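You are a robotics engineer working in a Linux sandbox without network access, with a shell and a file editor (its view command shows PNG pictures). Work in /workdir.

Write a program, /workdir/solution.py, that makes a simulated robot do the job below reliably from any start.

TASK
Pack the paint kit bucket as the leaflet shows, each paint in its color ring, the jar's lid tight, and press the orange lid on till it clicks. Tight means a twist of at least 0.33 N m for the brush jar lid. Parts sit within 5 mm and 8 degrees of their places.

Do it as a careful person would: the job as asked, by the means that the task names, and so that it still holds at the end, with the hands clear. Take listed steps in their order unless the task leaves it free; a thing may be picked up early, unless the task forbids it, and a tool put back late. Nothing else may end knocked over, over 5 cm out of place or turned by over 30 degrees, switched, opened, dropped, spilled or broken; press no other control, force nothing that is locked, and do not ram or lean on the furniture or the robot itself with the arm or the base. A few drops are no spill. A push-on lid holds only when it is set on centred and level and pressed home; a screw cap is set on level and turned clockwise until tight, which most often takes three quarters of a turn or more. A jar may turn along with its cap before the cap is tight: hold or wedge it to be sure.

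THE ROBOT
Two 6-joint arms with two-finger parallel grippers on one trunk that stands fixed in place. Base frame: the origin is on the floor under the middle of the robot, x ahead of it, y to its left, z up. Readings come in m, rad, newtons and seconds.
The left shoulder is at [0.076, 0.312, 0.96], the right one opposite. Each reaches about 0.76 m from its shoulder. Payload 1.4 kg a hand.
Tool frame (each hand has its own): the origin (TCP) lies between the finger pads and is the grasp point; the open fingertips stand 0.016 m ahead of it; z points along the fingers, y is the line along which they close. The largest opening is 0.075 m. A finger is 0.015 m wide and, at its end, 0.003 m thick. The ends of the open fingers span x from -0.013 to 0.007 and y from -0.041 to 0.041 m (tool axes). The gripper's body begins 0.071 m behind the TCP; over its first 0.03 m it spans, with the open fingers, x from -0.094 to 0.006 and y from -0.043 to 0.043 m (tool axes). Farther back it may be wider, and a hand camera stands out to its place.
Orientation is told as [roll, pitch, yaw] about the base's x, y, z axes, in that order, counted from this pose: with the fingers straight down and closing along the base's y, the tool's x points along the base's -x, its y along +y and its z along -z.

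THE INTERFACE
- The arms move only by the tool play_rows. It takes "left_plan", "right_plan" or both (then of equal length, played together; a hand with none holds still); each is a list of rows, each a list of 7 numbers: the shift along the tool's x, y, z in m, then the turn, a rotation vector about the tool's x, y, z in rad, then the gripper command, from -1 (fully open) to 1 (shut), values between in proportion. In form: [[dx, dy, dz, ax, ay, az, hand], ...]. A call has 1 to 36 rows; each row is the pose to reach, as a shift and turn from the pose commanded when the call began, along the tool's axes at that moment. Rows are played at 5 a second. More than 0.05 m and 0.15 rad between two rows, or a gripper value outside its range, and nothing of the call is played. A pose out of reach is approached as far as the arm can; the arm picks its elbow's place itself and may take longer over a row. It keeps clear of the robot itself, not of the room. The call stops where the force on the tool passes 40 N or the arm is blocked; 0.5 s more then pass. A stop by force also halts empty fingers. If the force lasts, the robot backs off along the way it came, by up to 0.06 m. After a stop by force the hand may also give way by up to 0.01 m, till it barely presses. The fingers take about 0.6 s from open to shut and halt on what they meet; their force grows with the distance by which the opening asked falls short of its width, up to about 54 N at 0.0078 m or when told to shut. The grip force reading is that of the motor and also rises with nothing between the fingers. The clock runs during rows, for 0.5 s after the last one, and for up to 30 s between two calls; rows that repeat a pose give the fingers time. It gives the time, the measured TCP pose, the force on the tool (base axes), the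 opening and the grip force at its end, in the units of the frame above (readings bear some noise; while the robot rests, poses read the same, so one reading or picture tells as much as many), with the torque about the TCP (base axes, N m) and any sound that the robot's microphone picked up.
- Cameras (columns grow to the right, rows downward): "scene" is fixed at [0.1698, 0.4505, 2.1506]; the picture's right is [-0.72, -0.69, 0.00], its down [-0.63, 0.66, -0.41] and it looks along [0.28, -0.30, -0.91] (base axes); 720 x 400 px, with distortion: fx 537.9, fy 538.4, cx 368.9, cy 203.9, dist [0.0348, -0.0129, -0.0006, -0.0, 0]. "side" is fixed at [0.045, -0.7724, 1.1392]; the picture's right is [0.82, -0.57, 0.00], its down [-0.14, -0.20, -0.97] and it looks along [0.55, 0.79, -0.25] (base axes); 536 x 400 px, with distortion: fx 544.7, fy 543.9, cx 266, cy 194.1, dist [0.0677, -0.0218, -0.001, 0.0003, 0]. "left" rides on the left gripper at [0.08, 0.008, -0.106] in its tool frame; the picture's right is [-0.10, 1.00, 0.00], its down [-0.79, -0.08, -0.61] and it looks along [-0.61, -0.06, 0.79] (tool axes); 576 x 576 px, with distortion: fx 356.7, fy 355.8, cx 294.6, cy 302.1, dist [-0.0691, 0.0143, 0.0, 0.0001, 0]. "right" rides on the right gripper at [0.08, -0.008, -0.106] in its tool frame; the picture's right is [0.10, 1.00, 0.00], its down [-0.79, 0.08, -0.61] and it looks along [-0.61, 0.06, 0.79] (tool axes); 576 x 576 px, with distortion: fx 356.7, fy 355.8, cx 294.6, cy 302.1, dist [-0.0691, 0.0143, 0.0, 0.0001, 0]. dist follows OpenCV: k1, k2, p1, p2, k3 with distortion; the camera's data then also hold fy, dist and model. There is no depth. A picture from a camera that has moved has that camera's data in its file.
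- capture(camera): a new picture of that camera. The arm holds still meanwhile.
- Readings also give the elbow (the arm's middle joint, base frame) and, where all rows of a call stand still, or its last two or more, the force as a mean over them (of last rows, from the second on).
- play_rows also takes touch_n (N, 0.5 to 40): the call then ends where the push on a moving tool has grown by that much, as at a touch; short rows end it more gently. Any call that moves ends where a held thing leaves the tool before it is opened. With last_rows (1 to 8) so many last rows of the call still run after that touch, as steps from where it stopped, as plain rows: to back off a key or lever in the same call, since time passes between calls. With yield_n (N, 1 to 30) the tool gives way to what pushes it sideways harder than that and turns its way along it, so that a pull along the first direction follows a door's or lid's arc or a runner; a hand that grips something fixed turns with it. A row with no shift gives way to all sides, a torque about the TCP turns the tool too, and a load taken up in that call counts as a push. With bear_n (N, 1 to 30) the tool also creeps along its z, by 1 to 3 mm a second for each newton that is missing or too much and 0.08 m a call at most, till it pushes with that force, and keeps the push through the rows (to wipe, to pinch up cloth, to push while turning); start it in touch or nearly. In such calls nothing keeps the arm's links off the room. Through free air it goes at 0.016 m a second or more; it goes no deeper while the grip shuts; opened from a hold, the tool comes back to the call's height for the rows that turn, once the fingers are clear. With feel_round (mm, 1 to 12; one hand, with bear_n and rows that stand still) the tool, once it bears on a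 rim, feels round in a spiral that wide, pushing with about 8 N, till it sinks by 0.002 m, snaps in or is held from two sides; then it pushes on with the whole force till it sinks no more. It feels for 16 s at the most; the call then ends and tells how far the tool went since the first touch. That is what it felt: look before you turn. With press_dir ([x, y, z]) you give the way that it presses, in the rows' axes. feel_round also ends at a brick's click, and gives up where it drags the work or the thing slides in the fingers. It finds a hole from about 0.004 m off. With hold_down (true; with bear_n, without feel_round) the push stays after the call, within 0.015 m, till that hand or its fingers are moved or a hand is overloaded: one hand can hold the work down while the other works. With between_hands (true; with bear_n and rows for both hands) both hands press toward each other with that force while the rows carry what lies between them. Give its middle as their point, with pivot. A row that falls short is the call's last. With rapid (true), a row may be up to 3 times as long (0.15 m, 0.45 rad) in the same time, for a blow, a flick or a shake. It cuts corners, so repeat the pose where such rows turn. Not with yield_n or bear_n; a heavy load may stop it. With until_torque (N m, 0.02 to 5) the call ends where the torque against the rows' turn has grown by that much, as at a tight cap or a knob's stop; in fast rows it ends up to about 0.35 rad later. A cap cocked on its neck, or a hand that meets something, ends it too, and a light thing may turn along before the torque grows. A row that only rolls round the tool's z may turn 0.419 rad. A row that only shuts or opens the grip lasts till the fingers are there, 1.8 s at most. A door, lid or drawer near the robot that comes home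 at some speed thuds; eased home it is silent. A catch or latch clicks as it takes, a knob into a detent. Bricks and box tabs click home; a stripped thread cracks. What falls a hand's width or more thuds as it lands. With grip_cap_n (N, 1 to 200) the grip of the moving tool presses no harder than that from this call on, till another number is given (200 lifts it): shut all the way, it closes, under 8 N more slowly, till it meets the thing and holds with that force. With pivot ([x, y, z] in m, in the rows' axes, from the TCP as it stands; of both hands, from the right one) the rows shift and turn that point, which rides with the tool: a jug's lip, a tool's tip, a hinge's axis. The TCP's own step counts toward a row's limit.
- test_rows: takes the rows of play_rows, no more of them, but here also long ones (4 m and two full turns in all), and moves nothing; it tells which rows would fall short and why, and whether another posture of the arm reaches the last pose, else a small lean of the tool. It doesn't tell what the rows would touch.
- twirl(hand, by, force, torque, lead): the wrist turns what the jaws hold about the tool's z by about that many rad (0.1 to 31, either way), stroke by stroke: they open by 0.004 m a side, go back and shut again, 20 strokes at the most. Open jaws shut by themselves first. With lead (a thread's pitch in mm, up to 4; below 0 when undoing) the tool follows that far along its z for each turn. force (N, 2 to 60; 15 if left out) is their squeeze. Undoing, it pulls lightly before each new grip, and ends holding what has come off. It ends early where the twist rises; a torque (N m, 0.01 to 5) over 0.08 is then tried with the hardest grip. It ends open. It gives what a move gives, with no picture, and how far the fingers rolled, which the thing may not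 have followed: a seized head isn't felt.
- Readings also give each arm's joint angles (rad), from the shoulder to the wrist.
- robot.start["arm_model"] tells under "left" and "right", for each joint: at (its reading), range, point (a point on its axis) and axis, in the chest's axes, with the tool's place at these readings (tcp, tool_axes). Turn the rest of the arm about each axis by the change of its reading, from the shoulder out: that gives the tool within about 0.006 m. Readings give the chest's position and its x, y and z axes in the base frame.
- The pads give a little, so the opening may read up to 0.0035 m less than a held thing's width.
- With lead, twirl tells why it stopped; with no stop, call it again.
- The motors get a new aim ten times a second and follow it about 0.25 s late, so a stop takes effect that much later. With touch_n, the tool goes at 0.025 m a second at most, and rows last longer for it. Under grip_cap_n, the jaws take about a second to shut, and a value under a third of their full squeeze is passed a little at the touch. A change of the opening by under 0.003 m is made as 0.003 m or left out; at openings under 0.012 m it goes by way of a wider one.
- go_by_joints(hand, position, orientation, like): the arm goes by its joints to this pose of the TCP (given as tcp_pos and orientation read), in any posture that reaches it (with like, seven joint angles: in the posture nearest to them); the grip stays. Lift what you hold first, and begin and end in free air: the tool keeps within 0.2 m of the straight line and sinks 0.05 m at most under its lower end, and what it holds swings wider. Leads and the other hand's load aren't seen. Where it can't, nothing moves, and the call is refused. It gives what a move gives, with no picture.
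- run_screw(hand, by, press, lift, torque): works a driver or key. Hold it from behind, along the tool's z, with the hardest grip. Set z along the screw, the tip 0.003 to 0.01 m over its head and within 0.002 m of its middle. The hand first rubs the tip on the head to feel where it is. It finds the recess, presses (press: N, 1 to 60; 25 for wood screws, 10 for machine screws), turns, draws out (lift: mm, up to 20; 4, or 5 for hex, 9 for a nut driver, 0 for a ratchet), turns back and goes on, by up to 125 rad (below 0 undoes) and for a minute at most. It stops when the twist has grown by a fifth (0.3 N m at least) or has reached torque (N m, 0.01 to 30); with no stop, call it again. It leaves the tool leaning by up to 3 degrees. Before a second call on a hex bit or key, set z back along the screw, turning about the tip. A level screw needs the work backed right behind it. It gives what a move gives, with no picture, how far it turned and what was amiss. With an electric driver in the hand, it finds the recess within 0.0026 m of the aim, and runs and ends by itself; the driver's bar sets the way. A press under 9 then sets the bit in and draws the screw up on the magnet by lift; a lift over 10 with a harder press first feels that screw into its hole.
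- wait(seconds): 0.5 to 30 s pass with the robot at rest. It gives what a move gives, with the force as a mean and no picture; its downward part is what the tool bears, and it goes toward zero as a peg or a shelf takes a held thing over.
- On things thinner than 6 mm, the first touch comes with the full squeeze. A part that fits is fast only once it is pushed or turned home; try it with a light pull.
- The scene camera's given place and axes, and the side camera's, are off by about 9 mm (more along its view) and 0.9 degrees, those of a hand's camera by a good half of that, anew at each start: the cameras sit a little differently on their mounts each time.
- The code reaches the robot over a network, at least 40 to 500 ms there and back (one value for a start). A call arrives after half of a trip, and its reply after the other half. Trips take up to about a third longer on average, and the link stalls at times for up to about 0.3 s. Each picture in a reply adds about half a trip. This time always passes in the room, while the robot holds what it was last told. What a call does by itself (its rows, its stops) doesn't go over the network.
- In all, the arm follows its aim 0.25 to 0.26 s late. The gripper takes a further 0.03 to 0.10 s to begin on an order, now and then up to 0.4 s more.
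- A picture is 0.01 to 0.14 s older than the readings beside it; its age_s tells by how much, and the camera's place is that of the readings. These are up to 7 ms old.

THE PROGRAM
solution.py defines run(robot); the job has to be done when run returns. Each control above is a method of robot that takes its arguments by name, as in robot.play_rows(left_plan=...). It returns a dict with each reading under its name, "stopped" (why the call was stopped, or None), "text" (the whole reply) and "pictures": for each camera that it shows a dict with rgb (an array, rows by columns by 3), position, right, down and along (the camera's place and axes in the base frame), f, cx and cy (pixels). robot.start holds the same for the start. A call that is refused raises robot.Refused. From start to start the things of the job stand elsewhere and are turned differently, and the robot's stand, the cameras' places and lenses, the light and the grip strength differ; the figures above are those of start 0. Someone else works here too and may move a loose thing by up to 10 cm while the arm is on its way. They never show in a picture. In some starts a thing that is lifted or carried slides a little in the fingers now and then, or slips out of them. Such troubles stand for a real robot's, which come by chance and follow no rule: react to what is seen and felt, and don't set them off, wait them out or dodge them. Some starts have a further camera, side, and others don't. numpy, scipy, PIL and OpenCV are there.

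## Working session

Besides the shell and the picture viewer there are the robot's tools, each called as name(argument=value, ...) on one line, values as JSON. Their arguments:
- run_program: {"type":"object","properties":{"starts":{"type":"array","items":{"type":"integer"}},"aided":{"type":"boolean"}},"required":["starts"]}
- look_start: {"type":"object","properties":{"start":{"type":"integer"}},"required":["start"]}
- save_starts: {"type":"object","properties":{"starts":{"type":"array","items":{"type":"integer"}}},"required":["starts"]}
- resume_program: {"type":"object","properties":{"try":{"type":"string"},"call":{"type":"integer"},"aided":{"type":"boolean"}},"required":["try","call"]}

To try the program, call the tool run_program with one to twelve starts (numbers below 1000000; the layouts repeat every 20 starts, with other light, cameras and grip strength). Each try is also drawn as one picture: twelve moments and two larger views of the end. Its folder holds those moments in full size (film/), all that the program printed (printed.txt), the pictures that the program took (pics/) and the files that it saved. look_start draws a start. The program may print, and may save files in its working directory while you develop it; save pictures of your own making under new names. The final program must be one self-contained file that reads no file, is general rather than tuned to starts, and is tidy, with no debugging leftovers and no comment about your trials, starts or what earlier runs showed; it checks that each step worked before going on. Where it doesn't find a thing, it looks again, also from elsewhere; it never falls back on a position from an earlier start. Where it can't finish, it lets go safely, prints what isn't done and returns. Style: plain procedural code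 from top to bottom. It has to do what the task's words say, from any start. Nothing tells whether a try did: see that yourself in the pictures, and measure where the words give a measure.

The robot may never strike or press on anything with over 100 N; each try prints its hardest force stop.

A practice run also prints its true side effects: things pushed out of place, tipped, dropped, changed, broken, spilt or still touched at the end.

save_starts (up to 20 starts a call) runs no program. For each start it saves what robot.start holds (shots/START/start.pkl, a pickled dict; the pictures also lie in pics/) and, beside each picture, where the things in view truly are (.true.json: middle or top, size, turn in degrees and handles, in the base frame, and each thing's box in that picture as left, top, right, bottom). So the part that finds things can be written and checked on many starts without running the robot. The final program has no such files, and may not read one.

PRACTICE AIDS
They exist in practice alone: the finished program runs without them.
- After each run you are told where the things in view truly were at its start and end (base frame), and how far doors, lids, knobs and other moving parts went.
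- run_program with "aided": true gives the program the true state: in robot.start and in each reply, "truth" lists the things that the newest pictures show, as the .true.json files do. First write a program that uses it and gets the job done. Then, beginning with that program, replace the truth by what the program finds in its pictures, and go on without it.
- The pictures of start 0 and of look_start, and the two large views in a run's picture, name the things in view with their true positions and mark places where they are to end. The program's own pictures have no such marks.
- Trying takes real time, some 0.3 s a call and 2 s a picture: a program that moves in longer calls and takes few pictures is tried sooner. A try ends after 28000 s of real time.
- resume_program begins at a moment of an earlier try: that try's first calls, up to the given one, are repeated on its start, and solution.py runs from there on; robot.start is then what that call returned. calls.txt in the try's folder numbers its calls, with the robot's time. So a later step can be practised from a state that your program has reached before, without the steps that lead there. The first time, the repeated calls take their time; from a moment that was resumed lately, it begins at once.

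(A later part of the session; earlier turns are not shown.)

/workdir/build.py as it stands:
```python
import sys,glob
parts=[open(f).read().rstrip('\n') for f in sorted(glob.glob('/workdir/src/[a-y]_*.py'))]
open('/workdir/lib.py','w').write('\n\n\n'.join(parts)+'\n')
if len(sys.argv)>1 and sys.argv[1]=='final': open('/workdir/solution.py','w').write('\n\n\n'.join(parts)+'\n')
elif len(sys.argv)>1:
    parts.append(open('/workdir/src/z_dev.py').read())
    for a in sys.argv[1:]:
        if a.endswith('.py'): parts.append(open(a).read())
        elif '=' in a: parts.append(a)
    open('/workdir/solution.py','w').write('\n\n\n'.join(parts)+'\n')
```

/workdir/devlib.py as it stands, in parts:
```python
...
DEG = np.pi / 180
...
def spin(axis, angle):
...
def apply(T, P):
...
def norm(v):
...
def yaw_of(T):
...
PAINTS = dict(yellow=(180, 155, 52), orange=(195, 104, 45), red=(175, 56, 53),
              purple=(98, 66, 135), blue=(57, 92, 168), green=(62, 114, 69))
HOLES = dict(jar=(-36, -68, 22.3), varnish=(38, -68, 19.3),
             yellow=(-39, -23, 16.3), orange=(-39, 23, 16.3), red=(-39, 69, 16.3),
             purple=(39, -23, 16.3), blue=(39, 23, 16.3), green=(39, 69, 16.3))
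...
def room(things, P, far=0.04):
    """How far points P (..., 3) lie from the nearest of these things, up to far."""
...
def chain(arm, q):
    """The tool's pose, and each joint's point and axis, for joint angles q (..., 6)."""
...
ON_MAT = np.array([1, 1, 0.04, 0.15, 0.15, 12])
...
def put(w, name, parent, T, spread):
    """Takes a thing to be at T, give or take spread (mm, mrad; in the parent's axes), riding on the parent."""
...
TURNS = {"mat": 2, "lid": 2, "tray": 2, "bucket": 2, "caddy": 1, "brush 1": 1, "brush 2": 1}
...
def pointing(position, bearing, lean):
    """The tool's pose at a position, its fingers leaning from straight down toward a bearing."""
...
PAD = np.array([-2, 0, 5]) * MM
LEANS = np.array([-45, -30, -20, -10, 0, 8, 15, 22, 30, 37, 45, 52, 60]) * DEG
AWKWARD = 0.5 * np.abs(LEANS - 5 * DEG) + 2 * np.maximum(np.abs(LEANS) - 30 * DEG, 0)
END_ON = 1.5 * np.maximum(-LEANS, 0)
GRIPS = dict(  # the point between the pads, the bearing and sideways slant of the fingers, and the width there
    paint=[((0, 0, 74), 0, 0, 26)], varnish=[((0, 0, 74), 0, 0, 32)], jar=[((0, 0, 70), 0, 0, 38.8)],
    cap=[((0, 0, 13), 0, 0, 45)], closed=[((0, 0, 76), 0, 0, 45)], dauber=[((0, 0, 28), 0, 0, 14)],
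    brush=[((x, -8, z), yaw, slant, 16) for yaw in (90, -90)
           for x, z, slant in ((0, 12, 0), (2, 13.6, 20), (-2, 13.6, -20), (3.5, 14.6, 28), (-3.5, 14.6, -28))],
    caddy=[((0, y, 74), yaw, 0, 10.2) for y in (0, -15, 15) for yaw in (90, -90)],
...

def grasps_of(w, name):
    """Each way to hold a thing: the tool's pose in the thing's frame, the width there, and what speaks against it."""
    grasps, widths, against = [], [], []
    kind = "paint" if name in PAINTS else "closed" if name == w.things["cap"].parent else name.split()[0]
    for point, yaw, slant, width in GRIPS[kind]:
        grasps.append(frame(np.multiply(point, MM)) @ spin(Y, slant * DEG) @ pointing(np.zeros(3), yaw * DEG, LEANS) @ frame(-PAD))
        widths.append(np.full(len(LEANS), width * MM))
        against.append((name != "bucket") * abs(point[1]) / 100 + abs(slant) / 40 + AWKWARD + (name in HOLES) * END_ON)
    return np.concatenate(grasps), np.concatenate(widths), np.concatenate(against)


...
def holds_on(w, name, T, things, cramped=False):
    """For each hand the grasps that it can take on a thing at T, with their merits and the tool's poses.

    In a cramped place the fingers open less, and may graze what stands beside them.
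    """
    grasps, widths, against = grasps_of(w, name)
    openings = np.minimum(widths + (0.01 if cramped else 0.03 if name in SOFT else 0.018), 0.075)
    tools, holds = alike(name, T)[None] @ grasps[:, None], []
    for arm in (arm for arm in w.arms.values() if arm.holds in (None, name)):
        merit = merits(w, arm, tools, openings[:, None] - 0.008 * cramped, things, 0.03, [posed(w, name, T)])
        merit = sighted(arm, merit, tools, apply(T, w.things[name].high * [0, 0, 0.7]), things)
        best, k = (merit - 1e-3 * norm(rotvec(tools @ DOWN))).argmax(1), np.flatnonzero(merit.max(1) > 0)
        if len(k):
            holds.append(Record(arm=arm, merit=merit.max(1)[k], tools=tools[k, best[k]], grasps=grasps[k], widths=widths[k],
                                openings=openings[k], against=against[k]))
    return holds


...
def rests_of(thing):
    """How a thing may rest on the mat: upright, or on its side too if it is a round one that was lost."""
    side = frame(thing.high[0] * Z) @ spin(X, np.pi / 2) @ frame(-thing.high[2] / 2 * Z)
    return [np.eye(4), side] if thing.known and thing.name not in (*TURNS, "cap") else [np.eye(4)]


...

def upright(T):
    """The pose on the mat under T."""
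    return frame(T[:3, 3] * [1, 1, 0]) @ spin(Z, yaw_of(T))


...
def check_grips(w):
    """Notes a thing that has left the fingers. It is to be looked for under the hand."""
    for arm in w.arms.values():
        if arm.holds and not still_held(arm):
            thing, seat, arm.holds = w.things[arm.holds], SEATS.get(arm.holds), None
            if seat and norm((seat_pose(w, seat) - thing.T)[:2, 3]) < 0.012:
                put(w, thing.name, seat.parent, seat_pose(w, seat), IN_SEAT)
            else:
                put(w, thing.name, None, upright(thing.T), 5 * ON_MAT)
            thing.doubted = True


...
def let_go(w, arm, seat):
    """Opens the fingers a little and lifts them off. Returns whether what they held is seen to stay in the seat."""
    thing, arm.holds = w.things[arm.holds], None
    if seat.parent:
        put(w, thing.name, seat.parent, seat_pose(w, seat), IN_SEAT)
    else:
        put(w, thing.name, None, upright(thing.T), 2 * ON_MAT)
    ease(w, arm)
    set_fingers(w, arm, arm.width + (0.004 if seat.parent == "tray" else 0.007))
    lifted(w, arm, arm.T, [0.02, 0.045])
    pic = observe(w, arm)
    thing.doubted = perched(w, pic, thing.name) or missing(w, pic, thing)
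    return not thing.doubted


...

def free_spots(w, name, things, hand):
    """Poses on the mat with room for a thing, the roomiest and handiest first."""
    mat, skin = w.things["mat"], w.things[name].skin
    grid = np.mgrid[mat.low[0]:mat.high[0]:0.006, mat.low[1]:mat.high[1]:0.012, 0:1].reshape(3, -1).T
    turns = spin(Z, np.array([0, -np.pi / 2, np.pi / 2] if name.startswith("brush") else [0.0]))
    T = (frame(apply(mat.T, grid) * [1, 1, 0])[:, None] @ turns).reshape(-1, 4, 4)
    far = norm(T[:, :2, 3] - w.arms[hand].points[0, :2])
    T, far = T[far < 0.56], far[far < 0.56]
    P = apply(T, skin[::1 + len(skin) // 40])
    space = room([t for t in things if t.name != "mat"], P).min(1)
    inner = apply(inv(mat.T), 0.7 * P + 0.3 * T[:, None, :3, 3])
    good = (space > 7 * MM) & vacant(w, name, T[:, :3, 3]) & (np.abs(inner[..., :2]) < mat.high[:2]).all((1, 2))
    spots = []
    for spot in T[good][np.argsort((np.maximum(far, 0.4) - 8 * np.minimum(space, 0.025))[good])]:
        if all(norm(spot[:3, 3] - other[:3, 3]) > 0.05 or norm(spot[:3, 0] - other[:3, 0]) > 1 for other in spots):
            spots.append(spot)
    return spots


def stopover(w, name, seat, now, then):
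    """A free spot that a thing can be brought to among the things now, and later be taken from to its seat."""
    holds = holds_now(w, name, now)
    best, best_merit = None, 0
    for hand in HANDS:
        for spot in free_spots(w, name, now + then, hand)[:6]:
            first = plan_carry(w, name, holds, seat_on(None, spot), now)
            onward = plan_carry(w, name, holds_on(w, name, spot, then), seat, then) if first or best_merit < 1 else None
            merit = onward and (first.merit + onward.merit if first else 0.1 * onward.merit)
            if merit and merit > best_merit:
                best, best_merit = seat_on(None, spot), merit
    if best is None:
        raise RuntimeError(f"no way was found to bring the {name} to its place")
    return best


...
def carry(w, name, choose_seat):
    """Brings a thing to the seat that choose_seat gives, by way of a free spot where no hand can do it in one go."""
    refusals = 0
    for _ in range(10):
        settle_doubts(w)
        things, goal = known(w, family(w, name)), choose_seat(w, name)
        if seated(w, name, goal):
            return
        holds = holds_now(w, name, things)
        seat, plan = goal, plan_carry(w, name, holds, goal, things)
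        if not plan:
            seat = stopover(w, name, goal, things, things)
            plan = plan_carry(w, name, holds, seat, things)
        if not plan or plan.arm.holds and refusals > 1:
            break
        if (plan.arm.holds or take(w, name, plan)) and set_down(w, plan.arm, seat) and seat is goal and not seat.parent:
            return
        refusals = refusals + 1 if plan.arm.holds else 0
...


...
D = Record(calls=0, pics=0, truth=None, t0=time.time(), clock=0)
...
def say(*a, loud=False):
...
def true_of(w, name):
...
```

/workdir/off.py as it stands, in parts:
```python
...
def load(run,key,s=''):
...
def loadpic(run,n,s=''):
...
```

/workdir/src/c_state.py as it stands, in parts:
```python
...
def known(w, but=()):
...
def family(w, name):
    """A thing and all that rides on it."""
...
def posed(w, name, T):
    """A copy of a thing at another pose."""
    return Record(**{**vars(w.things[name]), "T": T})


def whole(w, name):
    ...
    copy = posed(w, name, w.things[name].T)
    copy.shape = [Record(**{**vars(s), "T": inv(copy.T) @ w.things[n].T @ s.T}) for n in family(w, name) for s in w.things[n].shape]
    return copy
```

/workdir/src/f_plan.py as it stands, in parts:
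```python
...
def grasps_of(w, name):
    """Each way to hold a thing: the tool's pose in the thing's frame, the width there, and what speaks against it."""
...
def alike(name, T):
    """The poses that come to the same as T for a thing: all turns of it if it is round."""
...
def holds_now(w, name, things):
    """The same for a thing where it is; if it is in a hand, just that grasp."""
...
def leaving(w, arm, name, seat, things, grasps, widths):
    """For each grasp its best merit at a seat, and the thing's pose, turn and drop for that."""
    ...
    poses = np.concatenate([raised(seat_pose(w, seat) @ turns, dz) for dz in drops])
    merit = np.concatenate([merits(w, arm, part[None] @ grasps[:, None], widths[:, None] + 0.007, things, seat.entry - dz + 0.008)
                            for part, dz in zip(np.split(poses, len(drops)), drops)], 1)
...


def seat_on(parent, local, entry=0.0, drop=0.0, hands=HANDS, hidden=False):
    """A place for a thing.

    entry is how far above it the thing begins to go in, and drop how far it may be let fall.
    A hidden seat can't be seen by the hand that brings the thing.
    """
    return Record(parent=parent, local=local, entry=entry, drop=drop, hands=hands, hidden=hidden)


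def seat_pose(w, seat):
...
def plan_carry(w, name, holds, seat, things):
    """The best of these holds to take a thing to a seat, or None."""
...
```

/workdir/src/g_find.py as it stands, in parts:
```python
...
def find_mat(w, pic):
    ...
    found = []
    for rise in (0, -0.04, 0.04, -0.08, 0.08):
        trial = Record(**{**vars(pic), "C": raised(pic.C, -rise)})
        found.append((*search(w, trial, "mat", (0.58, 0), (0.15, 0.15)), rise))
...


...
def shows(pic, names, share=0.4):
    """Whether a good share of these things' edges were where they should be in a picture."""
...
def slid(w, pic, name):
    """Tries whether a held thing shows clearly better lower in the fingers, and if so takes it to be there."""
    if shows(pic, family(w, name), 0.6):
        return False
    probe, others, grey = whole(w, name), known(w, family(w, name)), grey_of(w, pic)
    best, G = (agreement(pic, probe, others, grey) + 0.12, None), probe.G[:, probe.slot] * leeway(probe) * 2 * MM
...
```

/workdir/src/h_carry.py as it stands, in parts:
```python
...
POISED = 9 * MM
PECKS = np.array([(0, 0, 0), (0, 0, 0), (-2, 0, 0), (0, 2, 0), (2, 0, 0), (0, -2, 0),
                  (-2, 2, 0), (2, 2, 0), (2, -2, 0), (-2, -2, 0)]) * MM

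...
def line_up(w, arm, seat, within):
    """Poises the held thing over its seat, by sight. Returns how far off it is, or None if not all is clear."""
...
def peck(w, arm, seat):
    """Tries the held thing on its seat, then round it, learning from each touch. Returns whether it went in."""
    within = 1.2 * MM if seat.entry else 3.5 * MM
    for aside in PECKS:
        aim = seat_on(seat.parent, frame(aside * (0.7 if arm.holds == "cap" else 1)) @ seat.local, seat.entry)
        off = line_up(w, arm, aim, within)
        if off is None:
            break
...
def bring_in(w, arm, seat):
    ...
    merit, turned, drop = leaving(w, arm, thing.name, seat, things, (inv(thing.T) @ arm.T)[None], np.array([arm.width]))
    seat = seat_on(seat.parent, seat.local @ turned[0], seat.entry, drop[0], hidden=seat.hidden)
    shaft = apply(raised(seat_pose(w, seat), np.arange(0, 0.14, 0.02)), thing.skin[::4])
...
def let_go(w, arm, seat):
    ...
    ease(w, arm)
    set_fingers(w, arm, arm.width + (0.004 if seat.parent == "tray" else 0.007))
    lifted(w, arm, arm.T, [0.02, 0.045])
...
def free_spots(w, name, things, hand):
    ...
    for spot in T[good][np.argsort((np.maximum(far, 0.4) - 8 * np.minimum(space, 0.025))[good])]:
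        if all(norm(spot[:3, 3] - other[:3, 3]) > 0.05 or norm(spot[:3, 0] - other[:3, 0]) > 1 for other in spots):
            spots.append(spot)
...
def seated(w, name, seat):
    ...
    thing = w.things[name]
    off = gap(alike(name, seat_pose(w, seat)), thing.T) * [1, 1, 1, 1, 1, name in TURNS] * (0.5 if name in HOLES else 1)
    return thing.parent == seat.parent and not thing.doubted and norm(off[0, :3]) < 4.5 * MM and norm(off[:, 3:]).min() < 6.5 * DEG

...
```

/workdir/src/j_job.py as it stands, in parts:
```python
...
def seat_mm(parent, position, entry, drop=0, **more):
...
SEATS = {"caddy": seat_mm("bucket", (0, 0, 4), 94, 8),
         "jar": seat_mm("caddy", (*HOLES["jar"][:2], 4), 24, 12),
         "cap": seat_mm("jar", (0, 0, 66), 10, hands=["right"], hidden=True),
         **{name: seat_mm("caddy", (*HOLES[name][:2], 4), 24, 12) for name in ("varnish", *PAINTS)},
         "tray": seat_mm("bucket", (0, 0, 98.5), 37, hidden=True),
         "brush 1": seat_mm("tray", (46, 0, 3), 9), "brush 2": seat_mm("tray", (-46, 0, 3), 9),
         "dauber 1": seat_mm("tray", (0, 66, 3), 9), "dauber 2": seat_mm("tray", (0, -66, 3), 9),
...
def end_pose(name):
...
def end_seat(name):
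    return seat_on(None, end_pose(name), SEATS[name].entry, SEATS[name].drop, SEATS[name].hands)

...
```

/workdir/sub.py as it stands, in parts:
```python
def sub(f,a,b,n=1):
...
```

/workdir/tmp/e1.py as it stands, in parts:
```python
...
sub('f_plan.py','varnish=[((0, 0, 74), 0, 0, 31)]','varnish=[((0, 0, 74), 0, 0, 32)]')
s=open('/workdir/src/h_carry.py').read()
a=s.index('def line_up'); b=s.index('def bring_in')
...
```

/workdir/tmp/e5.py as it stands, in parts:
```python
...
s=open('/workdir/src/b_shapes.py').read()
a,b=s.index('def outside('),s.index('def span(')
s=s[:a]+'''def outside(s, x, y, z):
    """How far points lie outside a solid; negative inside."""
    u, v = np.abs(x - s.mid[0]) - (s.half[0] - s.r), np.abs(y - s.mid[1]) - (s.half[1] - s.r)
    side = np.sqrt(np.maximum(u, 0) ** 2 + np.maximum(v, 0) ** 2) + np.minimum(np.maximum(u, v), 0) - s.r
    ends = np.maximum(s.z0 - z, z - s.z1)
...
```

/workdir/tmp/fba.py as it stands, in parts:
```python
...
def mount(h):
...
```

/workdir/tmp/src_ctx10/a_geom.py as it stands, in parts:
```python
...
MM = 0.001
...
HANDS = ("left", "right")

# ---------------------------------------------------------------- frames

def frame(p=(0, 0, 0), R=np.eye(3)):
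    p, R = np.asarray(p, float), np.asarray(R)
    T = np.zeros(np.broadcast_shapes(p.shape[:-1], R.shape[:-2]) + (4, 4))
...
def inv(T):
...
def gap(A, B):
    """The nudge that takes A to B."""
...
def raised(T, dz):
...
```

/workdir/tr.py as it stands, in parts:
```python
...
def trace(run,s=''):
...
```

View /workdir/start0/pics/000_scene.png

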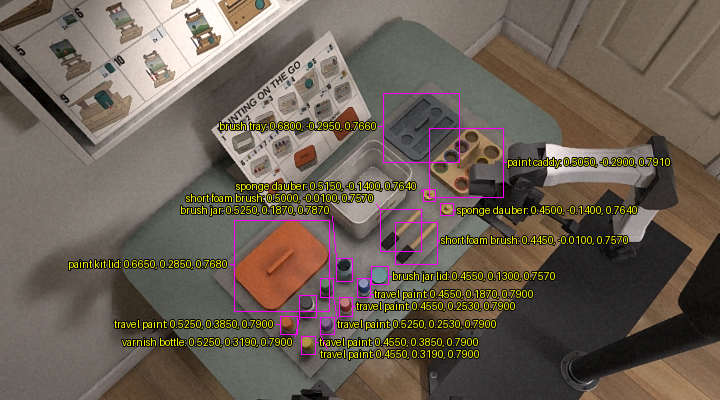

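```bash
cd /workdir && ls shots | head -3; ls shots/0/pics; python -c "
import json,glob
d=json.load(open(sorted(glob.glob('shots/0/pics/*scene*true.json'))[0])); print(type(d)); print(json.dumps(d)[:1500])"
```

```text
0
1
10
000_left.json
000_left.png
000_left.true.json
000_right.json
000_right.png
000_right.true.json
000_scene.json
000_scene.png
000_scene.true.json
000_side.json
000_side.png
000_side.true.json
<class 'dict'>
{"time_s": 0.0, "things": [{"name": "paint caddy", "centre": [0.505, -0.29, 0.791], "size": [0.192, 0.132, 0.084], "yaw": -90.0, "tilt": 0, "foot_top_z": [0.749, 0.833], "box": [429, 128, 503, 197]}, {"name": "travel paint", "centre": [0.455, 0.253, 0.79], "size": [0.03, 0.03, 0.082], "yaw": -16.0, "tilt": 0, "foot_top_z": [0.749, 0.831], "box": [339, 297, 352, 316]}, {"name": "travel paint", "centre": [0.525, 0.385, 0.79], "size": [0.03, 0.03, 0.082], "yaw": 95.0, "tilt": 0, "foot_top_z": [0.749, 0.831], "box": [280, 316, 297, 334]}, {"name": "travel paint", "centre": [0.455, 0.385, 0.79], "size": [0.03, 0.03, 0.082], "yaw": -90.0, "tilt": 0, "foot_top_z": [0.749, 0.831], "box": [301, 336, 315, 354]}, {"name": "travel paint", "centre": [0.525, 0.253, 0.79], "size": [0.03, 0.03, 0.082], "yaw": 169.0, "tilt": 0, "foot_top_z": [0.749, 0.831], "box": [320, 278, 333, 297]}, {"name": "travel paint", "centre": [0.455, 0.187, 0.79], "size": [0.03, 0.03, 0.082], "yaw": 21.0, "tilt": 0, "foot_top_z": [0.749, 0.831], "box": [357, 278, 370, 297]}, {"name": "travel paint", "centre": [0.455, 0.319, 0.79], "size": [0.03, 0.03, 0.082], "yaw": -53.0, "tilt": 0, "foot_top_z": [0.749, 0.831], "box": [320, 317, 334, 334]}, {"name": "varnish bottle", "centre": [0.525, 0.319, 0.79], "size": [0.036, 0.036, 0.082], "yaw": -10.0, "tilt": 0, "foot_top_z": [0.749, 0.831],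 "box": [299, 295, 316, 317]}, {"name": "brush jar", "centre": [0.525, 0.187, 0.787], "size": [0.042, 0.042, 0.076], "yaw": -90.0, "
```

```bash
cd /workdir && cat sub.py && python - <<'E'
from sub import sub
sub('src/f_plan.py','''def seat_on(parent, local, entry=0.0, drop=0.0, hands=HANDS, hidden=False):
    """A place for a thing.

    entry is how far above it the thing begins to go in, and drop how far it may be let fall.
    A hidden seat can't be seen by the hand that brings the thing.
    """
    return Record(parent=parent, local=local, entry=entry, drop=drop, hands=hands, hidden=hidden)
''','''def seat_on(parent, local, entry=0.0, drop=0.0, hands=HANDS, hidden=False, slack=2 * MM):
    """A place for a thing.

    entry is how far above it the thing begins to go in, drop how far it may be let fall, and slack about how far
    off it may be and still go in. A hidden seat can't be seen by the hand that brings the thing.
    spare is how much wider than the thing the fingers open to let go.
    """
    return Record(parent=parent, local=local, entry=entry, drop=drop, hands=hands, hidden=hidden, slack=slack,
                  spare=(4 if parent == "tray" else 7) * MM)


def altered(record, **changes):
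    return Record(**{**vars(record), **changes})
''')
sub('src/f_plan.py','widths[:, None] + 0.007,','widths[:, None] + seat.spare,')
sub('src/h_carry.py','''PECKS = np.array([(0, 0, 0), (0, 0, 0), (-2, 0, 0), (0, 2, 0), (2, 0, 0), (0, -2, 0),
                  (-2, 2, 0), (2, 2, 0), (2, -2, 0), (-2, -2, 0)]) * MM''','''PECKS = np.array([(0, 0, 0), (0, 0, 0), (-1, 0, 0), (0, 1, 0), (1, 0, 0), (0, -1, 0),
                  (-1, 1, 0), (1, 1, 0), (1, -1, 0), (-1, -1, 0)])''')
sub('src/h_carry.py','''    within = 1.2 * MM if seat.entry else 3.5 * MM
    for aside in PECKS:
        aim = seat_on(seat.parent, frame(aside * (0.7 if arm.holds == "cap" else 1)) @ seat.local, seat.entry)
        off = line_up(w, arm, aim, within)
''','''    within = 0.8 * MM + 0.2 * seat.slack if seat.entry else 3.5 * MM
    for aside in PECKS * seat.slack:
        off = line_up(w, arm, altered(seat, local=frame(aside) @ seat.local), within)
''')
sub('src/h_carry.py','seat = seat_on(seat.parent, seat.local @ turned[0], seat.entry, drop[0], hidden=seat.hidden)','seat = altered(seat, local=seat.local @ turned[0], drop=drop[0])')
sub('src/h_carry.py','arm.width + (0.004 if seat.parent == "tray" else 0.007))','arm.width + seat.spare)')
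sub('src/h_carry.py','''    off = gap(alike(name, seat_pose(w, seat)), thing.T) * [1, 1, 1, 1, 1, name in TURNS] * (0.5 if name in HOLES else 1)
''','''    lenience = 2 if name in HOLES else 1.4 if name == "cap" else 1
    off = gap(alike(name, seat_pose(w, seat)), thing.T) * [1, 1, 1, 1, 1, name in TURNS] / lenience
''')
sub('src/j_job.py','hands=["right"], hidden=True),','hands=["right"], hidden=True, slack=1.4 * MM),')
sub('src/j_job.py','37, hidden=True),','37, hidden=True, slack=0.5 * MM),')
sub('src/j_job.py','"brush 1": seat_mm("tray", (46, 0, 3), 9), "brush 2": seat_mm("tray", (-46, 0, 3), 9),','"brush 1": seat_mm("tray", (46, 0, 3), 9, 3), "brush 2": seat_mm("tray", (-46, 0, 3), 9, 3),')
sub('src/j_job.py','return seat_on(None, end_pose(name), SEATS[name].entry, SEATS[name].drop, SEATS[name].hands)','return altered(SEATS[name], parent=None, local=end_pose(name))')
sub('src/g_find.py','''    if shows(pic, family(w, name), 0.6):
        return False
    probe, others''','''    if shows(pic, family(w, name), 0.6) or pic.support.get(name, (0, 0))[1] <= 15:
        return False
    probe, others''')
# move altered to the top and use it
sub('src/f_plan.py','''

def altered(record, **changes):
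    return Record(**{**vars(record), **changes})
''','')
sub('src/a_geom.py','''

# ---------------------------------------------------------------- frames
''','''

def altered(record, **changes):
    """A copy of a record with some fields changed."""
    return Record(**{**vars(record), **changes})


# ---------------------------------------------------------------- frames
''')
sub('src/c_state.py','return Record(**{**vars(w.things[name]), "T": T})','return altered(w.things[name], T=T)')
sub('src/c_state.py','[Record(**{**vars(s), "T": inv(copy.T) @ w.things[n].T @ s.T}) for','[altered(s, T=inv(copy.T) @ w.things[n].T @ s.T) for')
sub('src/g_find.py','Record(**{**vars(pic), "C": raised(pic.C, -rise)})','altered(pic, C=raised(pic.C, -rise))')
E
cat > tmp/t2.py <<'E'
from off import *
import sys
for st in ['39','35','33','36','38','44']:
    w=load(50,25,st)
    for name in ['brush 1','brush 2']:
        things=known(w,[name]); g,wd,ag=grasps_of(w,name)
        arm=w.arms['right']
        m,_,dr=leaving(w,arm,name,SEATS[name],things,g,wd); m=m.reshape(-1,13)
        p=plan_carry(w,name,holds_now(w,name,things),SEATS[name],things)
        print(st,name,(m>0).sum(),round(m.max(),2),p and (p.arm.name,round(p.merit,1),np.round(p.tool[:3,2],2)))
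E
./r tmp/t2.py
```

```text
def sub(f,a,b,n=1):
    f='/workdir/src/'+f if '/' not in f else f
    s=open(f).read(); assert s.count(a)>=1,(f,a); open(f,'w').write(s.replace(a,b) if n==0 else s.replace(a,b,n))
39 brush 1 23 1.4 ('right', np.float64(3.9), array([ 0.3,  0.1, -0.9]))
39 brush 2 20 1.43 ('left', np.float64(4.3), array([ 0. , -0.4, -0.9]))
35 brush 1 26 1.4 ('right', np.float64(3.9), array([ 0.1, -0.3, -0.9]))
35 brush 2 20 1.58 ('right', np.float64(4.6), array([-0.,  0., -1.]))
33 brush 1 25 1.4 ('right', np.float64(3.9), array([ 0.3,  0.1, -0.9]))
33 brush 2 22 1.43 ('right', np.float64(4.4), array([ 0.1,  0. , -1. ]))
36 brush 1 26 1.4 ('right', np.float64(4.0), array([ 0.5, -0. , -0.9]))
36 brush 2 22 1.58 ('right', np.float64(4.6), array([-0.,  0., -1.]))
38 brush 1 24 1.4 ('right', np.float64(3.8), array([ 0.3,  0.1, -0.9]))
38 brush 2 25 1.58 ('right', np.float64(4.3), array([-0. ,  0.4, -0.9]))
44 brush 1 27 1.4 ('right', np.float64(4.1), array([ 0.5,  0. , -0.9]))
44 brush 2 24 1.58 ('right', np.float64(4.6), array([-0.,  0., -1.]))
```

```bash
cd /workdir && ls -d runs/04[789]*; ls runs/049*/dbg | grep -v '^p' | tr '\n' ' '; grep -v ' look ' runs/049*/dbg/log.txt | cut -c1-150 | tail -22; tail -5 runs/049*/calls.txt; ls -t tmp/*.py | head -12; cat tmp/l1.py
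```

```text
runs/047_start29
runs/048_start29
runs/049_start29
log.txt s3.pkl s4.pkl s5.pkl trace.pkl [236] NOTE after drop varnish [ 0.2  7.8 -1.3] 0 0.0019628846593564347
[236] take orange at [522.8 393.4   0. ] left merit 5.7 lean 8 bearing -1
[244]   shut 24.5
[244] take -> True
[245] NOTE INJECT drop orange
[246]   ! play_rows {} heard: thud
[247]   shut 0.0
[247] NOTE LOST orange at [520.4 401.4 118.9]
[247] hunt orange
[251] hunt -> None
[251] NOTE after drop orange [-0.1  9.3 -1.3] 0 0.006776151439721746
[251] take dauber 2 at [ 416. -391.    0.] right merit 5.7 lean 8 bearing 60
[261]   shut 7.4
[261] take -> True
[262] NOTE INJECT drop dauber 2
[263]   ! play_rows {} heard: thud
[264]   shut 0.0
[264] NOTE LOST dauber 2 at [ 414.  -381.2  129.8]
[264] hunt dauber 2
[268] hunt -> None
[268] NOTE after drop dauber 2 [ 2.8  2.  -0.4] 0 0.0024476147821530323
[268] END real 232
264 525.6 s play_rows
265 529.2 s play_rows
266 530.8 s play_rows
267 530.9 s capture
268 531.6 s capture
tmp/t2.py
tmp/t3.py
tmp/t1.py
tmp/a1.py
tmp/inj.py
tmp/l1.py
tmp/d2.py
tmp/d1.py
tmp/s3.py
tmp/s2.py
tmp/c4.py
tmp/s1.py
# is there a plan for things lying on their side?
from off import *
import devlib as L
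rng=np.random.default_rng(0)
for step,name in ((17,'varnish'),(18,'yellow'),(21,'purple'),(23,'green'),(15,'jar'),(27,'dauber 1')):
    w=load(46,step,'22'); t=w.things[name]; T0=t.T; o=f'{name}: '
    for yaw in range(0,360,30):
        side=rests_of(t)[1]
        for k in range(30):
            T=frame(T0[:3,3]*[1,1,0]+np.r_[rng.normal(size=2)*.04,0])@spin(Z,yaw*DEG)@side
            if room(known(w,['mat',name]),apply(T,t.skin)).min()>0.002: break
        put(w,name,None,T,ON_MAT); things=known(w,family(w,name)); t0=time.time(); H=holds_now(w,name,things)
        p=plan_carry(w,name,H,SEATS[name],things)
        if p: r='direct'
        else:
            try: seat=stopover(w,name,SEATS[name],things,things); p=plan_carry(w,name,H,seat,things); r=f'{p.arm.name[0]}{np.arccos(-p.tool[2,2])/DEG:.0f}m{p.merit:.1f}' if p else f'no{len(H)}'
            except RuntimeError: r='ERR'
        o+=f'{yaw}:{r} '
    print(o,flush=True)
```

```bash
cd /workdir && python - <<'E'
from sub import sub
sub('src/f_plan.py','''def grasps_of(w, name):
    """Each way to hold a thing: the tool's pose in the thing's frame, the width there, and what speaks against it."""
    grasps, widths, against = [], [], []
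    kind = "paint" if name in PAINTS else "closed" if name == w.things["cap"].parent else name.split()[0]
    for point, yaw, slant, width in GRIPS[kind]:
        grasps.append(frame(np.multiply(point, MM)) @ spin(Y, slant * DEG) @ pointing(np.zeros(3), yaw * DEG, LEANS) @ frame(-PAD))
        widths.append(np.full(len(LEANS), width * MM))
        against.append((name != "bucket") * abs(point[1]) / 100 + abs(slant) / 40 + AWKWARD + (name in HOLES) * END_ON)
''','''def grasps_of(w, name, lying):
    """Each way to hold a thing: the tool's pose in the thing's frame, the width there, and what speaks against it."""
    grasps, widths, against, size = [], [], [], w.things[name].high / MM
    kind = "paint" if name in PAINTS else "closed" if name == w.things["cap"].parent else name.split()[0]
    waist = [((0, 0, size[2] / 2), 0, slant, 2 * size[0]) for slant in (90, -90) if lying and name in HOLES]
    for point, yaw, slant, width in GRIPS[kind] + waist:
        grasps.append(frame(np.multiply(point, MM)) @ spin(Y, slant * DEG) @ pointing(np.zeros(3), yaw * DEG, LEANS) @ frame(-PAD))
        widths.append(np.full(len(LEANS), width * MM))
        against.append((name != "bucket") * abs(point[1]) / 100 + abs(slant) % 90 / 40 + AWKWARD
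                       + (name in HOLES and not lying) * END_ON)
''')
sub('src/f_plan.py','grasps, widths, against = grasps_of(w, name)\n','grasps, widths, against = grasps_of(w, name, T[2, 2] < 0.5)\n')
sub('src/g_find.py','''    """How a thing may rest on the mat: upright, or on its side too if it is a round one that was lost."""
    side = frame(thing.high[0] * Z) @ spin(X, np.pi / 2) @ frame(-thing.high[2] / 2 * Z)''','''    """How a thing may rest on the mat: upright, or also on its side, top toward the robot, if it is a round one."""
    side = frame(thing.high[0] * Z) @ spin(-Y, np.pi / 2) @ frame(-thing.high[2] / 2 * Z)''')
sub('src/g_find.py','''def upright(T):
    """The pose on the mat under T."""
    return frame(T[:3, 3] * [1, 1, 0]) @ spin(Z, yaw_of(T))
''','''def resting(T, rest=np.eye(4)):
    """The pose on the mat under T, with the same side up as the pose rest."""
    return frame(np.r_[T[:2, 3], rest[2, 3]]) @ spin(Z, yaw_of(T @ inv(rest))) @ frame(R=rest[:3, :3])
''')
sub('src/g_find.py','upright(thing.T), 5','resting(thing.T), 5')
sub('src/h_carry.py','upright(thing.T), 2','resting(thing.T, seat.local), 2')
sub('src/h_carry.py','def free_spots(w, name, things, hand):','def free_spots(w, name, things, hand, rest=np.eye(4)):')
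sub('src/h_carry.py','''else [0.0]))
''','''else [0.0])) @ rest
''')
sub('src/h_carry.py','def stopover(w, name, seat, now, then):','def stopover(w, name, seat, now, then, rest=np.eye(4)):')
sub('src/h_carry.py','free_spots(w, name, now + then, hand)[:6]','free_spots(w, name, now + then, hand, rest)[:6]')
sub('src/h_carry.py','''        if not plan:
            seat = stopover(w, name, goal, things, things)
            plan = plan_carry(w, name, holds, seat, things)
''','''        for rest in rests_of(w.things[name]):
            if not plan:
                seat = stopover(w, name, seat, things, things, rest)
                plan = plan_carry(w, name, holds, seat, things)
''')
E
cat > tmp/l1.py <<'E'
# is there a plan for things lying on their side?
from off import *
import devlib as L
rng=np.random.default_rng(0)
for step,name in ((17,'varnish'),(18,'yellow'),(21,'purple'),(23,'green'),(15,'jar')):
    w=load(50,step,'40'); t=w.things[name]; T0=t.T; o=f'{name}: '
    for yaw in range(0,360,45):
        side=rests_of(t)[1]
        for k in range(30):
            T=frame(T0[:3,3]*[1,1,0]+np.r_[rng.normal(size=2)*.04,0])@spin(Z,yaw*DEG)@side
            if room(known(w,['mat',name]),apply(T,t.skin)).min()>0.002: break
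        put(w,name,None,T,ON_MAT); t0=time.time(); r=''
        for it in range(4):
            things=known(w,family(w,name)); H=holds_now(w,name,things); seat=SEATS[name]
            p=plan_carry(w,name,H,seat,things)
            if p: r+='D'; break
            try:
                for rest in rests_of(t):
                    if not p: seat=stopover(w,name,seat,things,things,rest); p=plan_carry(w,name,H,seat,things)
            except RuntimeError: r+='ERR'; break
            if not p: r+=f'no{len(H)}'; break
            r+=f'{"U" if seat.local[2,2]>.5 else "L"}{p.arm.name[0]}{np.arccos(-p.tool[2,2])/DEG:.0f},'
            put(w,name,None,seat.local,ON_MAT)
        o+=f'{yaw}:{r}({time.time()-t0:.0f}s) '
    print(o,flush=True)
E
timeout 560 ./r tmp/l1.py
```

```text
varnish: 0:Ul37,D(3s) 45:Ll17,Ur47,D(11s) 90:no0(7s) 135:no0(7s) 180:no1(8s) 225:no1(7s) 270:no0(6s) 315:no0(6s) 
yellow: 0:Ul37,D(3s) 45:Ll17,Ur37,D(14s) 90:Ll17,Ur37,D(13s) 135:Ll15,Ur37,D(14s) 180:no1(7s) 225:Ul33,D(3s) 270:Ul33,D(4s) 315:Ul45,D(4s) 
purple: 0:Ul37,D(2s) 45:Ul37,D(3s) 90:Ll8,Ur37,D(13s) 135:no1(6s) 180:no1(6s) 225:no1(6s) 270:D(0s) 315:D(0s) 
green: 0:Ul37,D(3s) 45:Ul37,D(3s) 90:Ll8,Ur37,D(11s) 135:no1(6s) 180:no1(6s) 225:no1(7s) 270:Ul33,D(5s) 315:Ul37,D(3s) 
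jar: 0:Ul40,D(6s) 45:Ll21,Ur47,D(13s) 90:Ll21,Ur47,D(16s) 135:no1(10s) 180:no1(10s) 225:no1(9s) 270:no1(10s) 315:Ll21,Ur47,D(18s) 
```

```bash
cd /workdir && python - <<'E'
from sub import sub
sub('src/h_carry.py','''    turns = spin(Z, np.array([0, -np.pi / 2, np.pi / 2] if name.startswith("brush") else [0.0])) @ rest
''','''    turns = spin(Z, np.array([0, -90, 90] if name.startswith("brush") else [0, -65, 65] if rest[2, 3] else [0]) * DEG) @ rest
''')
sub('src/h_carry.py','norm(spot[:3, 0] - other[:3, 0]) > 1','norm(spot[:3, 1] - other[:3, 1]) > 1')
E
timeout 560 ./r tmp/l1.py
```

```text
varnish: 0:Ul37,D(4s) 45:Ll17,Ur47,D(17s) 90:no0(10s) 135:no0(9s) 180:no1(11s) 225:no1(10s) 270:no0(9s) 315:no0(7s) 
yellow: 0:Ul37,D(4s) 45:Ll17,Ur37,D(19s) 90:Ll17,Ur37,D(20s) 135:Ll15,Ur37,D(21s) 180:no1(11s) 225:Ul33,D(5s) 270:Ul33,D(7s) 315:Ul45,D(7s) 
purple: 0:Ul37,D(4s) 45:Ul37,D(4s) 90:Ll8,D(10s) 135:Ll15,D(9s) 180:Ll10,D(9s) 225:Ll18,D(10s) 270:D(0s) 315:D(0s) 
green: 0:Ul37,D(5s) 45:Ul37,D(5s) 90:Ll8,Ul33,D(18s) 135:Ll0,Ul33,D(17s) 180:Ll8,Ul33,D(18s) 225:Ll0,Ul33,D(18s) 270:Ul33,D(7s) 315:Ul37,D(6s) 
jar: 0:Ul40,D(8s) 45:Ll21,Ur47,D(20s) 90:Ll21,Ur47,D(19s) 135:no1(11s) 180:no1(10s) 225:no1(11s) 270:no1(11s) 315:Ll21,Ur47,D(18s) 
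```

```bash
cd /workdir && ls runs/049_start29/dbg/p*.pkl | tail -1 && cp $(ls runs/049_start29/dbg/p*.pkl | tail -1) runs/049_start29/dbg/sX.pkl && cat > tmp/t4.py <<'E'
from off import *
w=load(49,'X'); print(D.calls)
for t in known(w): print(t.name,t.T[:3,3]*1e3,t.T[:3,2],t.doubted)
E
./r tmp/t4.py; cat tmp/a1.py
```

```text
runs/049_start29/dbg/p067.pkl
268
mat [589.   -1.7   0. ] [-0. -0.  1.] False
lid [664.9 292.5  -1.1] [0. 0. 1.] False
caddy [ 504.9 -287.6   -0.2] [-0.  0.  1.] False
tray [ 680.6 -291.7    0.1] [-0. -0.  1.] False
bucket [630.   -1.1   0.4] [-0. -0.  1.] False
cap [ 573.8 -424.4    0. ] [-0. -0.  1.] False
brush 1 [ 455.2 -425.6    0. ] [ 0. -0.  1.] False
brush 2 [ 412.5 -256.1   -0. ] [0. 0. 1.] False
dauber 1 [462.  138.4  -0. ] [-0.  0.  1.] False
dauber 2 [ 413.8 -390.4   -0. ] [-0. -0.  1.] False
green [523.1 259.5  -0.1] [-0. -0.  1.] False
blue [436.3 205.8  13.9] [-0.7  0.7  0. ] False
purple [451.6 326.4  -0.1] [ 0. -0.  1.] False
red [452.  259.3  -0.2] [-0. -0.  1.] False
orange [520.9 394.   -0. ] [-0. -0.  1.] False
yellow [451.5 393.4  -0.3] [-0. -0.  1.] False
varnish [521.1 326.8  -0. ] [-0. -0.  1.] False
jar [519.7 192.6   0.4] [ 0. -0.  1.] False
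DROPS = {"dauber 1": 0.1}; SLIDES = {"dauber 2": 7}
def AFTER(w):
    for name in ("cap", "jar", "blue", "varnish", "orange", "dauber 2"):
        DROPS[name] = 0.11
        things = known(w, [name]); plan = plan_carry(w, name, holds_now(w, name, things), seat_on(None, w.things[name].T), things)
        take(w, name, plan); settle_doubts(w); D.focus = name; a = true_of(w, name)
        say("NOTE after drop", name, a[0], a[1]["tilt"], tilt_of(w.things[name].T) / DEG)
```

```bash
cd /workdir && cat > tmp/a2.py <<'E'
def AFTER(w):
    t = w.things["blue"]; side = rests_of(t)[1]
    for T in (frame((0.455, 0.195, 0)), frame((0.47, 0.0, 0)) @ spin(Z, -20 * DEG) @ side, frame((0.47, 0.0, 0)) @ spin(Z, 130 * DEG) @ side, frame((0.455, 0.195, 0))):
        try: carry(w, "blue", lambda w, n: seat_on(None, T))
        except RuntimeError as e: say("NOTE", e)
        D.focus = "blue"; a = true_of(w, "blue"); say("NOTE now", a[0], a[1]["tilt"], t.T[:3, 3] * 1e3, t.T[:3, 2], loud=True)
E
python build.py dev STOP=5 VERB=1 "RESUME=('049_start29','X',5)" tmp/a2.py
```

```text
(no output)
```

resume_program(try="049_start29", call=268, aided=true)

```text
start 29: the program ran to its end; ended at 704 s after 80 calls; force stops 1, the hardest at 43 N; side effects: none; picture: runs/051_start29/film.png
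truly, at the start (base frame, m): paint caddy middle [0.505, -0.29, 0.791], turned -90.0 degrees; travel paint middle [0.455, 0.253, 0.79], turned -16.0 degrees; travel paint middle [0.525, 0.385, 0.79], turned 95.0 degrees; travel paint middle [0.455, 0.385, 0.79], turned -90.0 degrees; travel paint middle [0.525, 0.253, 0.79], turned 169.0 degrees; travel paint middle [0.455, 0.187, 0.79], turned 21.0 degrees; travel paint middle [0.455, 0.319, 0.79], turned -53.0 degrees; varnish bottle middle [0.525, 0.319, 0.79], turned -10.0 degrees; brush jar middle [0.525, 0.187, 0.787], turned -90.0 degrees; brush tray middle [0.68, -0.295, 0.766], turned -90.0 degrees; short foam brush middle [0.445, -0.01, 0.757], turned -90.0 degrees; sponge dauber middle [0.45, -0.14, 0.764], turned -90.0 degrees; short foam brush middle [0.5, -0.01, 0.757], turned -90.0 degrees; sponge dauber middle [0.515, -0.14, 0.764], turned -90.0 degrees; brush jar lid middle [0.455, 0.13, 0.757], turned -90.0 degrees; paint kit lid middle [0.665, 0.285, 0.768], turned -90.0 degrees
truly, at the end (base frame, m): paint caddy middle [0.505, -0.29, 0.791], turned -90.0 degrees; travel paint middle [0.455, 0.253, 0.79], turned -16.0 degrees; travel paint middle [0.53, 0.386, 0.79], turned 97.0 degrees; travel paint middle [0.455, 0.385, 0.79], turned -90.0 degrees; travel paint middle [0.525, 0.253, 0.79], turned 169.0 degrees; travel paint middle [0.452, 0.189, 0.79], turned 58.0 degrees; travel paint middle [0.455, 0.319, 0.79], turned -53.0 degrees; varnish bottle middle [0.522, 0.319, 0.79], turned -10.0 degrees; brush jar middle [0.522, 0.188, 0.787], turned -90.0 degrees; brush tray middle [0.68, -0.295, 0.766], turned -90.0 degrees; short foam brush middle [0.455, -0.428, 0.757], turned 179.0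 degrees; sponge dauber middle [0.417, -0.391, 0.764], turned -86.0 degrees; short foam brush middle [0.413, -0.258, 0.757], turned -90.0 degrees; sponge dauber middle [0.464, 0.133, 0.764], turned 1.0 degrees; brush jar lid middle [0.575, -0.427, 0.757], turned -138.0 degrees; paint kit lid middle [0.665, 0.285, 0.768], turned -90.0 degrees
[277 545s] NOTE now [-0.7  5.5  0.2] 0 [449.5 191.   -0. ] [-0. -0.  1.]
[302 601s] NOTE now [-0.4  3.1 -0.9] 90 [518.1 -16.5  13.8] [-0.9  0.3 -0. ]
[302 601s] NOTE now [-0.4  3.1 -0.9] 90 [518.1 -16.5  13.8] [-0.9  0.3 -0. ]
[348 704s] NOTE now [-1.5  6.  -0.9] 0 [448.8 194.5   0. ] [-0.  0.  1.]
[348 704s] END real 377
```

```bash
cd /workdir && cut -c1-200 runs/051_start29/dbg/log.txt
```

```text
[268] STOP 5
[268] take blue at [436.3 205.8  13.9] left merit 4.7 lean 45 bearing -46
[272]   look 68 l all 0.68 low:blue0.1/90 | blue 0.13/90 err [-45.4 -17.1 -26.6] tilt 90.0/0
[272] take -> False
[272] hunt blue
[276]   look 69 l all 0.75 low:blue0.0/90 | blue 0.03/90 err [-45.4 -17.2 -26.8] tilt 90.0/0
[276] locate -> ['blue']
[276] NOTE found_anew blue by [ 13.  -14.9 -13.9]
[277]   look 70 l all 0.82 low: | blue 0.83/94 err [-0.7  5.5  0.2] tilt 0.0/0
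[277] hunt -> None
[277] NOTE now [-0.7  5.5  0.2] 0 [449.5 191.   -0. ] [-0. -0.  1.]
[277] take blue at [449.5 191.   -0. ] right merit 4.2 lean 52 bearing 16
[281]   look 71 r all 0.76 low:bucket0.4/21 | blue 0.68/79 err [-0.6  5.6  0.1] tilt 0.0/0
[285]   look 72 r all 0.79 low: | blue 0.70/84 err [-0.4  5.5  0.3] tilt 0.0/0
[287]   shut 24.5
[287] take -> True
[287] set blue w 24.5 on None [508.5 -14.   13.9]
[291]   look 73 r all 0.91 low: | blue 0.92/85 err [-0.5  3.9  1.5] tilt 87.0/89
[294]   look 74 r all 0.92 low: | blue 0.93/85 err [-1.2  3.8  1.9] tilt 90.2/93
[298]   lower True from [-0.3 -2.6 -4.1] to [ 4.8 -2.2  4. ] q2 1.58 drop 0 Fz 0.1->8.9
[302]   look 75 r all 0.77 low: | blue 0.74/103 err [-0.4  3.1 -0.9] tilt 90.0/90
[302] set_down -> True
[302] NOTE now [-0.4  3.1 -0.9] 90 [518.1 -16.5  13.8] [-0.9  0.3 -0. ]
[302] NOTE no way was found to bring the blue to its place
[302] NOTE now [-0.4  3.1 -0.9] 90 [518.1 -16.5  13.8] [-0.9  0.3 -0. ]
[302] take blue at [518.1 -16.5  13.8] left merit 5.2 lean 37 bearing -20
[307]   look 76 l all 0.75 low: | blue 0.72/109 err [-0.3  3.3 -0.9] tilt 90.0/90
[310]   look 77 l all 0.58 low: | blue 0.48/85 err [-0.4  3.2 -0.9] tilt 90.0/90
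[314]   look 78 l all 0.59 low: | blue 0.49/80 err [-0.5  3.3 -1.2] tilt 90.0/90
[318]   look 79 l all 0.57 low: | blue 0.51/90 err [-0.6  3.2 -1.1] tilt 90.0/90
[323]   shut 28.8
[323] take -> True
[323] set blue w 28.8 on None [455. 195.   0.]
[327]   look 80 l all 0.78 low: | blue 0.59/49 err [-1.7  5.5 -0.2] tilt 4.8/4
[332]   look 81 l all 0.76 low: | blue 0.57/49 err [-1.5  5.6 -0.2] tilt 0.8/1
[335]   ! play_rows {} stopped in row 3 (left hand): the force on the tool passed its limit at 43 N (the readings are from after the stop); the commanded pose is now the measured one
[336]   lower False from [-0.9  1.2 -1.2] to [ 6.  -4.  18.8] q2 1.99 drop 0 Fz 4.3->21.0
[337] NOTE touch blue -20
[339]   look 82 l all 0.68 low:blue0.0/40 | blue 0.00/40 err [ -2.1   5.7 -19.4] tilt 6.6/6
[339] NOTE slid blue by [ 3.1  3.2 -6.3]
[340]   look 83 l all 0.70 low:blue0.3/43 | blue 0.28/43 err [  2.5  11.4 -25.4] tilt 2.6/6
[343]   look 84 l all 0.73 low:blue0.2/51 | blue 0.22/51 err [  2.5  10.7 -25.7] tilt 1.1/4
[344]   lower True from [ 0.1  1.2 -1.7] to [-3.1  2.8 -7.3] q2 2.03 drop 0 Fz -0.1->1.5
[348]   look 85 l all 0.76 low: | blue 0.63/67 err [-1.5  6.  -0.9] tilt 0.0/0
[348] set_down -> True
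[348] NOTE now [-1.5  6.  -0.9] 0 [448.8 194.5   0. ] [-0.  0.  1.]
[348] END real 377
```

```bash
cd /workdir && cat > tmp/t4.py <<'E'
from off import *
f=open('runs/051_start29/dbg/trace.pkl','rb'); np.set_printoptions(precision=2)
w,pic=loadpic(51,81); arm=w.arms['left']
while 1:
    try: r=pickle.load(f)
    except EOFError: break
    if 332<=r['call']<=338:
        T=r['T']; print(r['call'],'q',r['q'],'aimlast-q',(r['aims'][-1]-r['q']),len(r['aims']),'tcp',T[:3,3]*1e3,'z',T[:3,2],'cam',apply(T,arm.mount[:3,3])*1e3,r['reply']['left_ft_force'],r['reply']['left_torque'])
        print('   joints',(chain(arm,r['q'])[1]-[0,0,w.level])[2:]*1e3)
E
./r tmp/t4.py; ls runs/051_start29/film; python m.py 51 76 77 80 81 82 83 c=3 k=.8
```

```text
333 q [ 0.68  0.78  2.05  0.1   2.4  -1.77] aimlast-q [-0.   -0.04  0.01  0.1  -0.03  0.01] 8 tcp [456.11 193.18  34.48] z [ 0.53  0.53 -0.66] cam [439.41 165.53 163.79] [-8.2, 2.0, 18.2] [-1.49, 1.28, -0.54]
   joints [[220.05 171.64 398.12]
 [324.11  88.2  183.96]
 [366.62  54.17 120.17]
 [356.8   95.47  88.46]]
334 q [ 0.69  0.8   2.03  0.12  2.45 -1.76] aimlast-q [-0.02  0.    0.03  0.08 -0.09  0.  ] 7 tcp [455.64 191.68  36.93] z [ 0.55  0.56 -0.62] cam [436.92 156.66 164.16] [-14.8, 2.8, 30.8] [-2.91, 2.14, -1.45]
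   joints [[221.44 166.05 393.47]
 [323.34  81.5  178.71]
 [363.88  47.92 113.42]
 [354.69  91.09  84.11]]
335 q [ 0.7   0.8   2.    0.17  2.49 -1.76] aimlast-q [-0.03  0.06  0.03 -0.   -0.12 -0.  ] 5 tcp [457.08 189.31  45.3 ] z [ 0.55  0.58 -0.6 ] cam [436.97 149.84 171.01] [-3.9, 1.2, 10.3] [-1.11, 0.82, -0.65]
   joints [[220.11 164.8  393.7 ]
 [325.13  76.13 182.12]
 [364.42  43.02 115.83]
 [355.53  87.31  88.14]]
336 q [ 0.71  0.82  1.99  0.16  2.53 -1.76] aimlast-q [-0.01  0.07 -0.02 -0.05 -0.04  0.  ] 7 tcp [458.55 186.85  47.88] z [ 0.57  0.6  -0.56] cam [434.76 143.78 171.75] [-9.8, 3.2, 21.0] [-1.63, 1.44, -1.0]
   joints [[221.15 161.4  390.54]
 [324.22  72.76 178.  ]
 [363.26  39.25 111.76]
 [355.19  84.37  85.17]]
337 q [ 0.71  0.81  1.99  0.17  2.53 -1.75] aimlast-q [-0.    0.01  0.   -0.01 -0.   -0.  ] 4 tcp [458.14 186.79  49.82] z [ 0.57  0.6  -0.56] cam [434.46 143.11 173.5 ] [-4.7, -0.1, 9.0] [-1.04, 0.88, -0.6]
   joints [[220.25 161.79 391.54]
 [324.44  71.93 180.06]
 [363.24  38.54 113.62]
 [355.19  83.8   87.27]]
338 q [ 0.71  0.8   2.01  0.15  2.52 -1.76] aimlast-q [ 0.   -0.04  0.    0.04  0.01 -0.  ] 4 tcp [456.96 187.5   49.94] z [ 0.57  0.59 -0.57] cam [432.79 145.87 174.23] [1.4, -2.1, -1.6] [-0.08, -0.04, 0.09]
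   joints [[218.91 163.83 393.98]
 [322.74  74.86 181.95]
 [362.32  41.01 116.2 ]
 [354.27  85.77  89.  ]]
00_231s.png
01_262s.png
02_293s.png
03_326s.png
04_363s.png
05_405s.png
06_427s.png
07_479s.png
08_536s.png
09_596s.png
10_664s.png
11_704s.png
```

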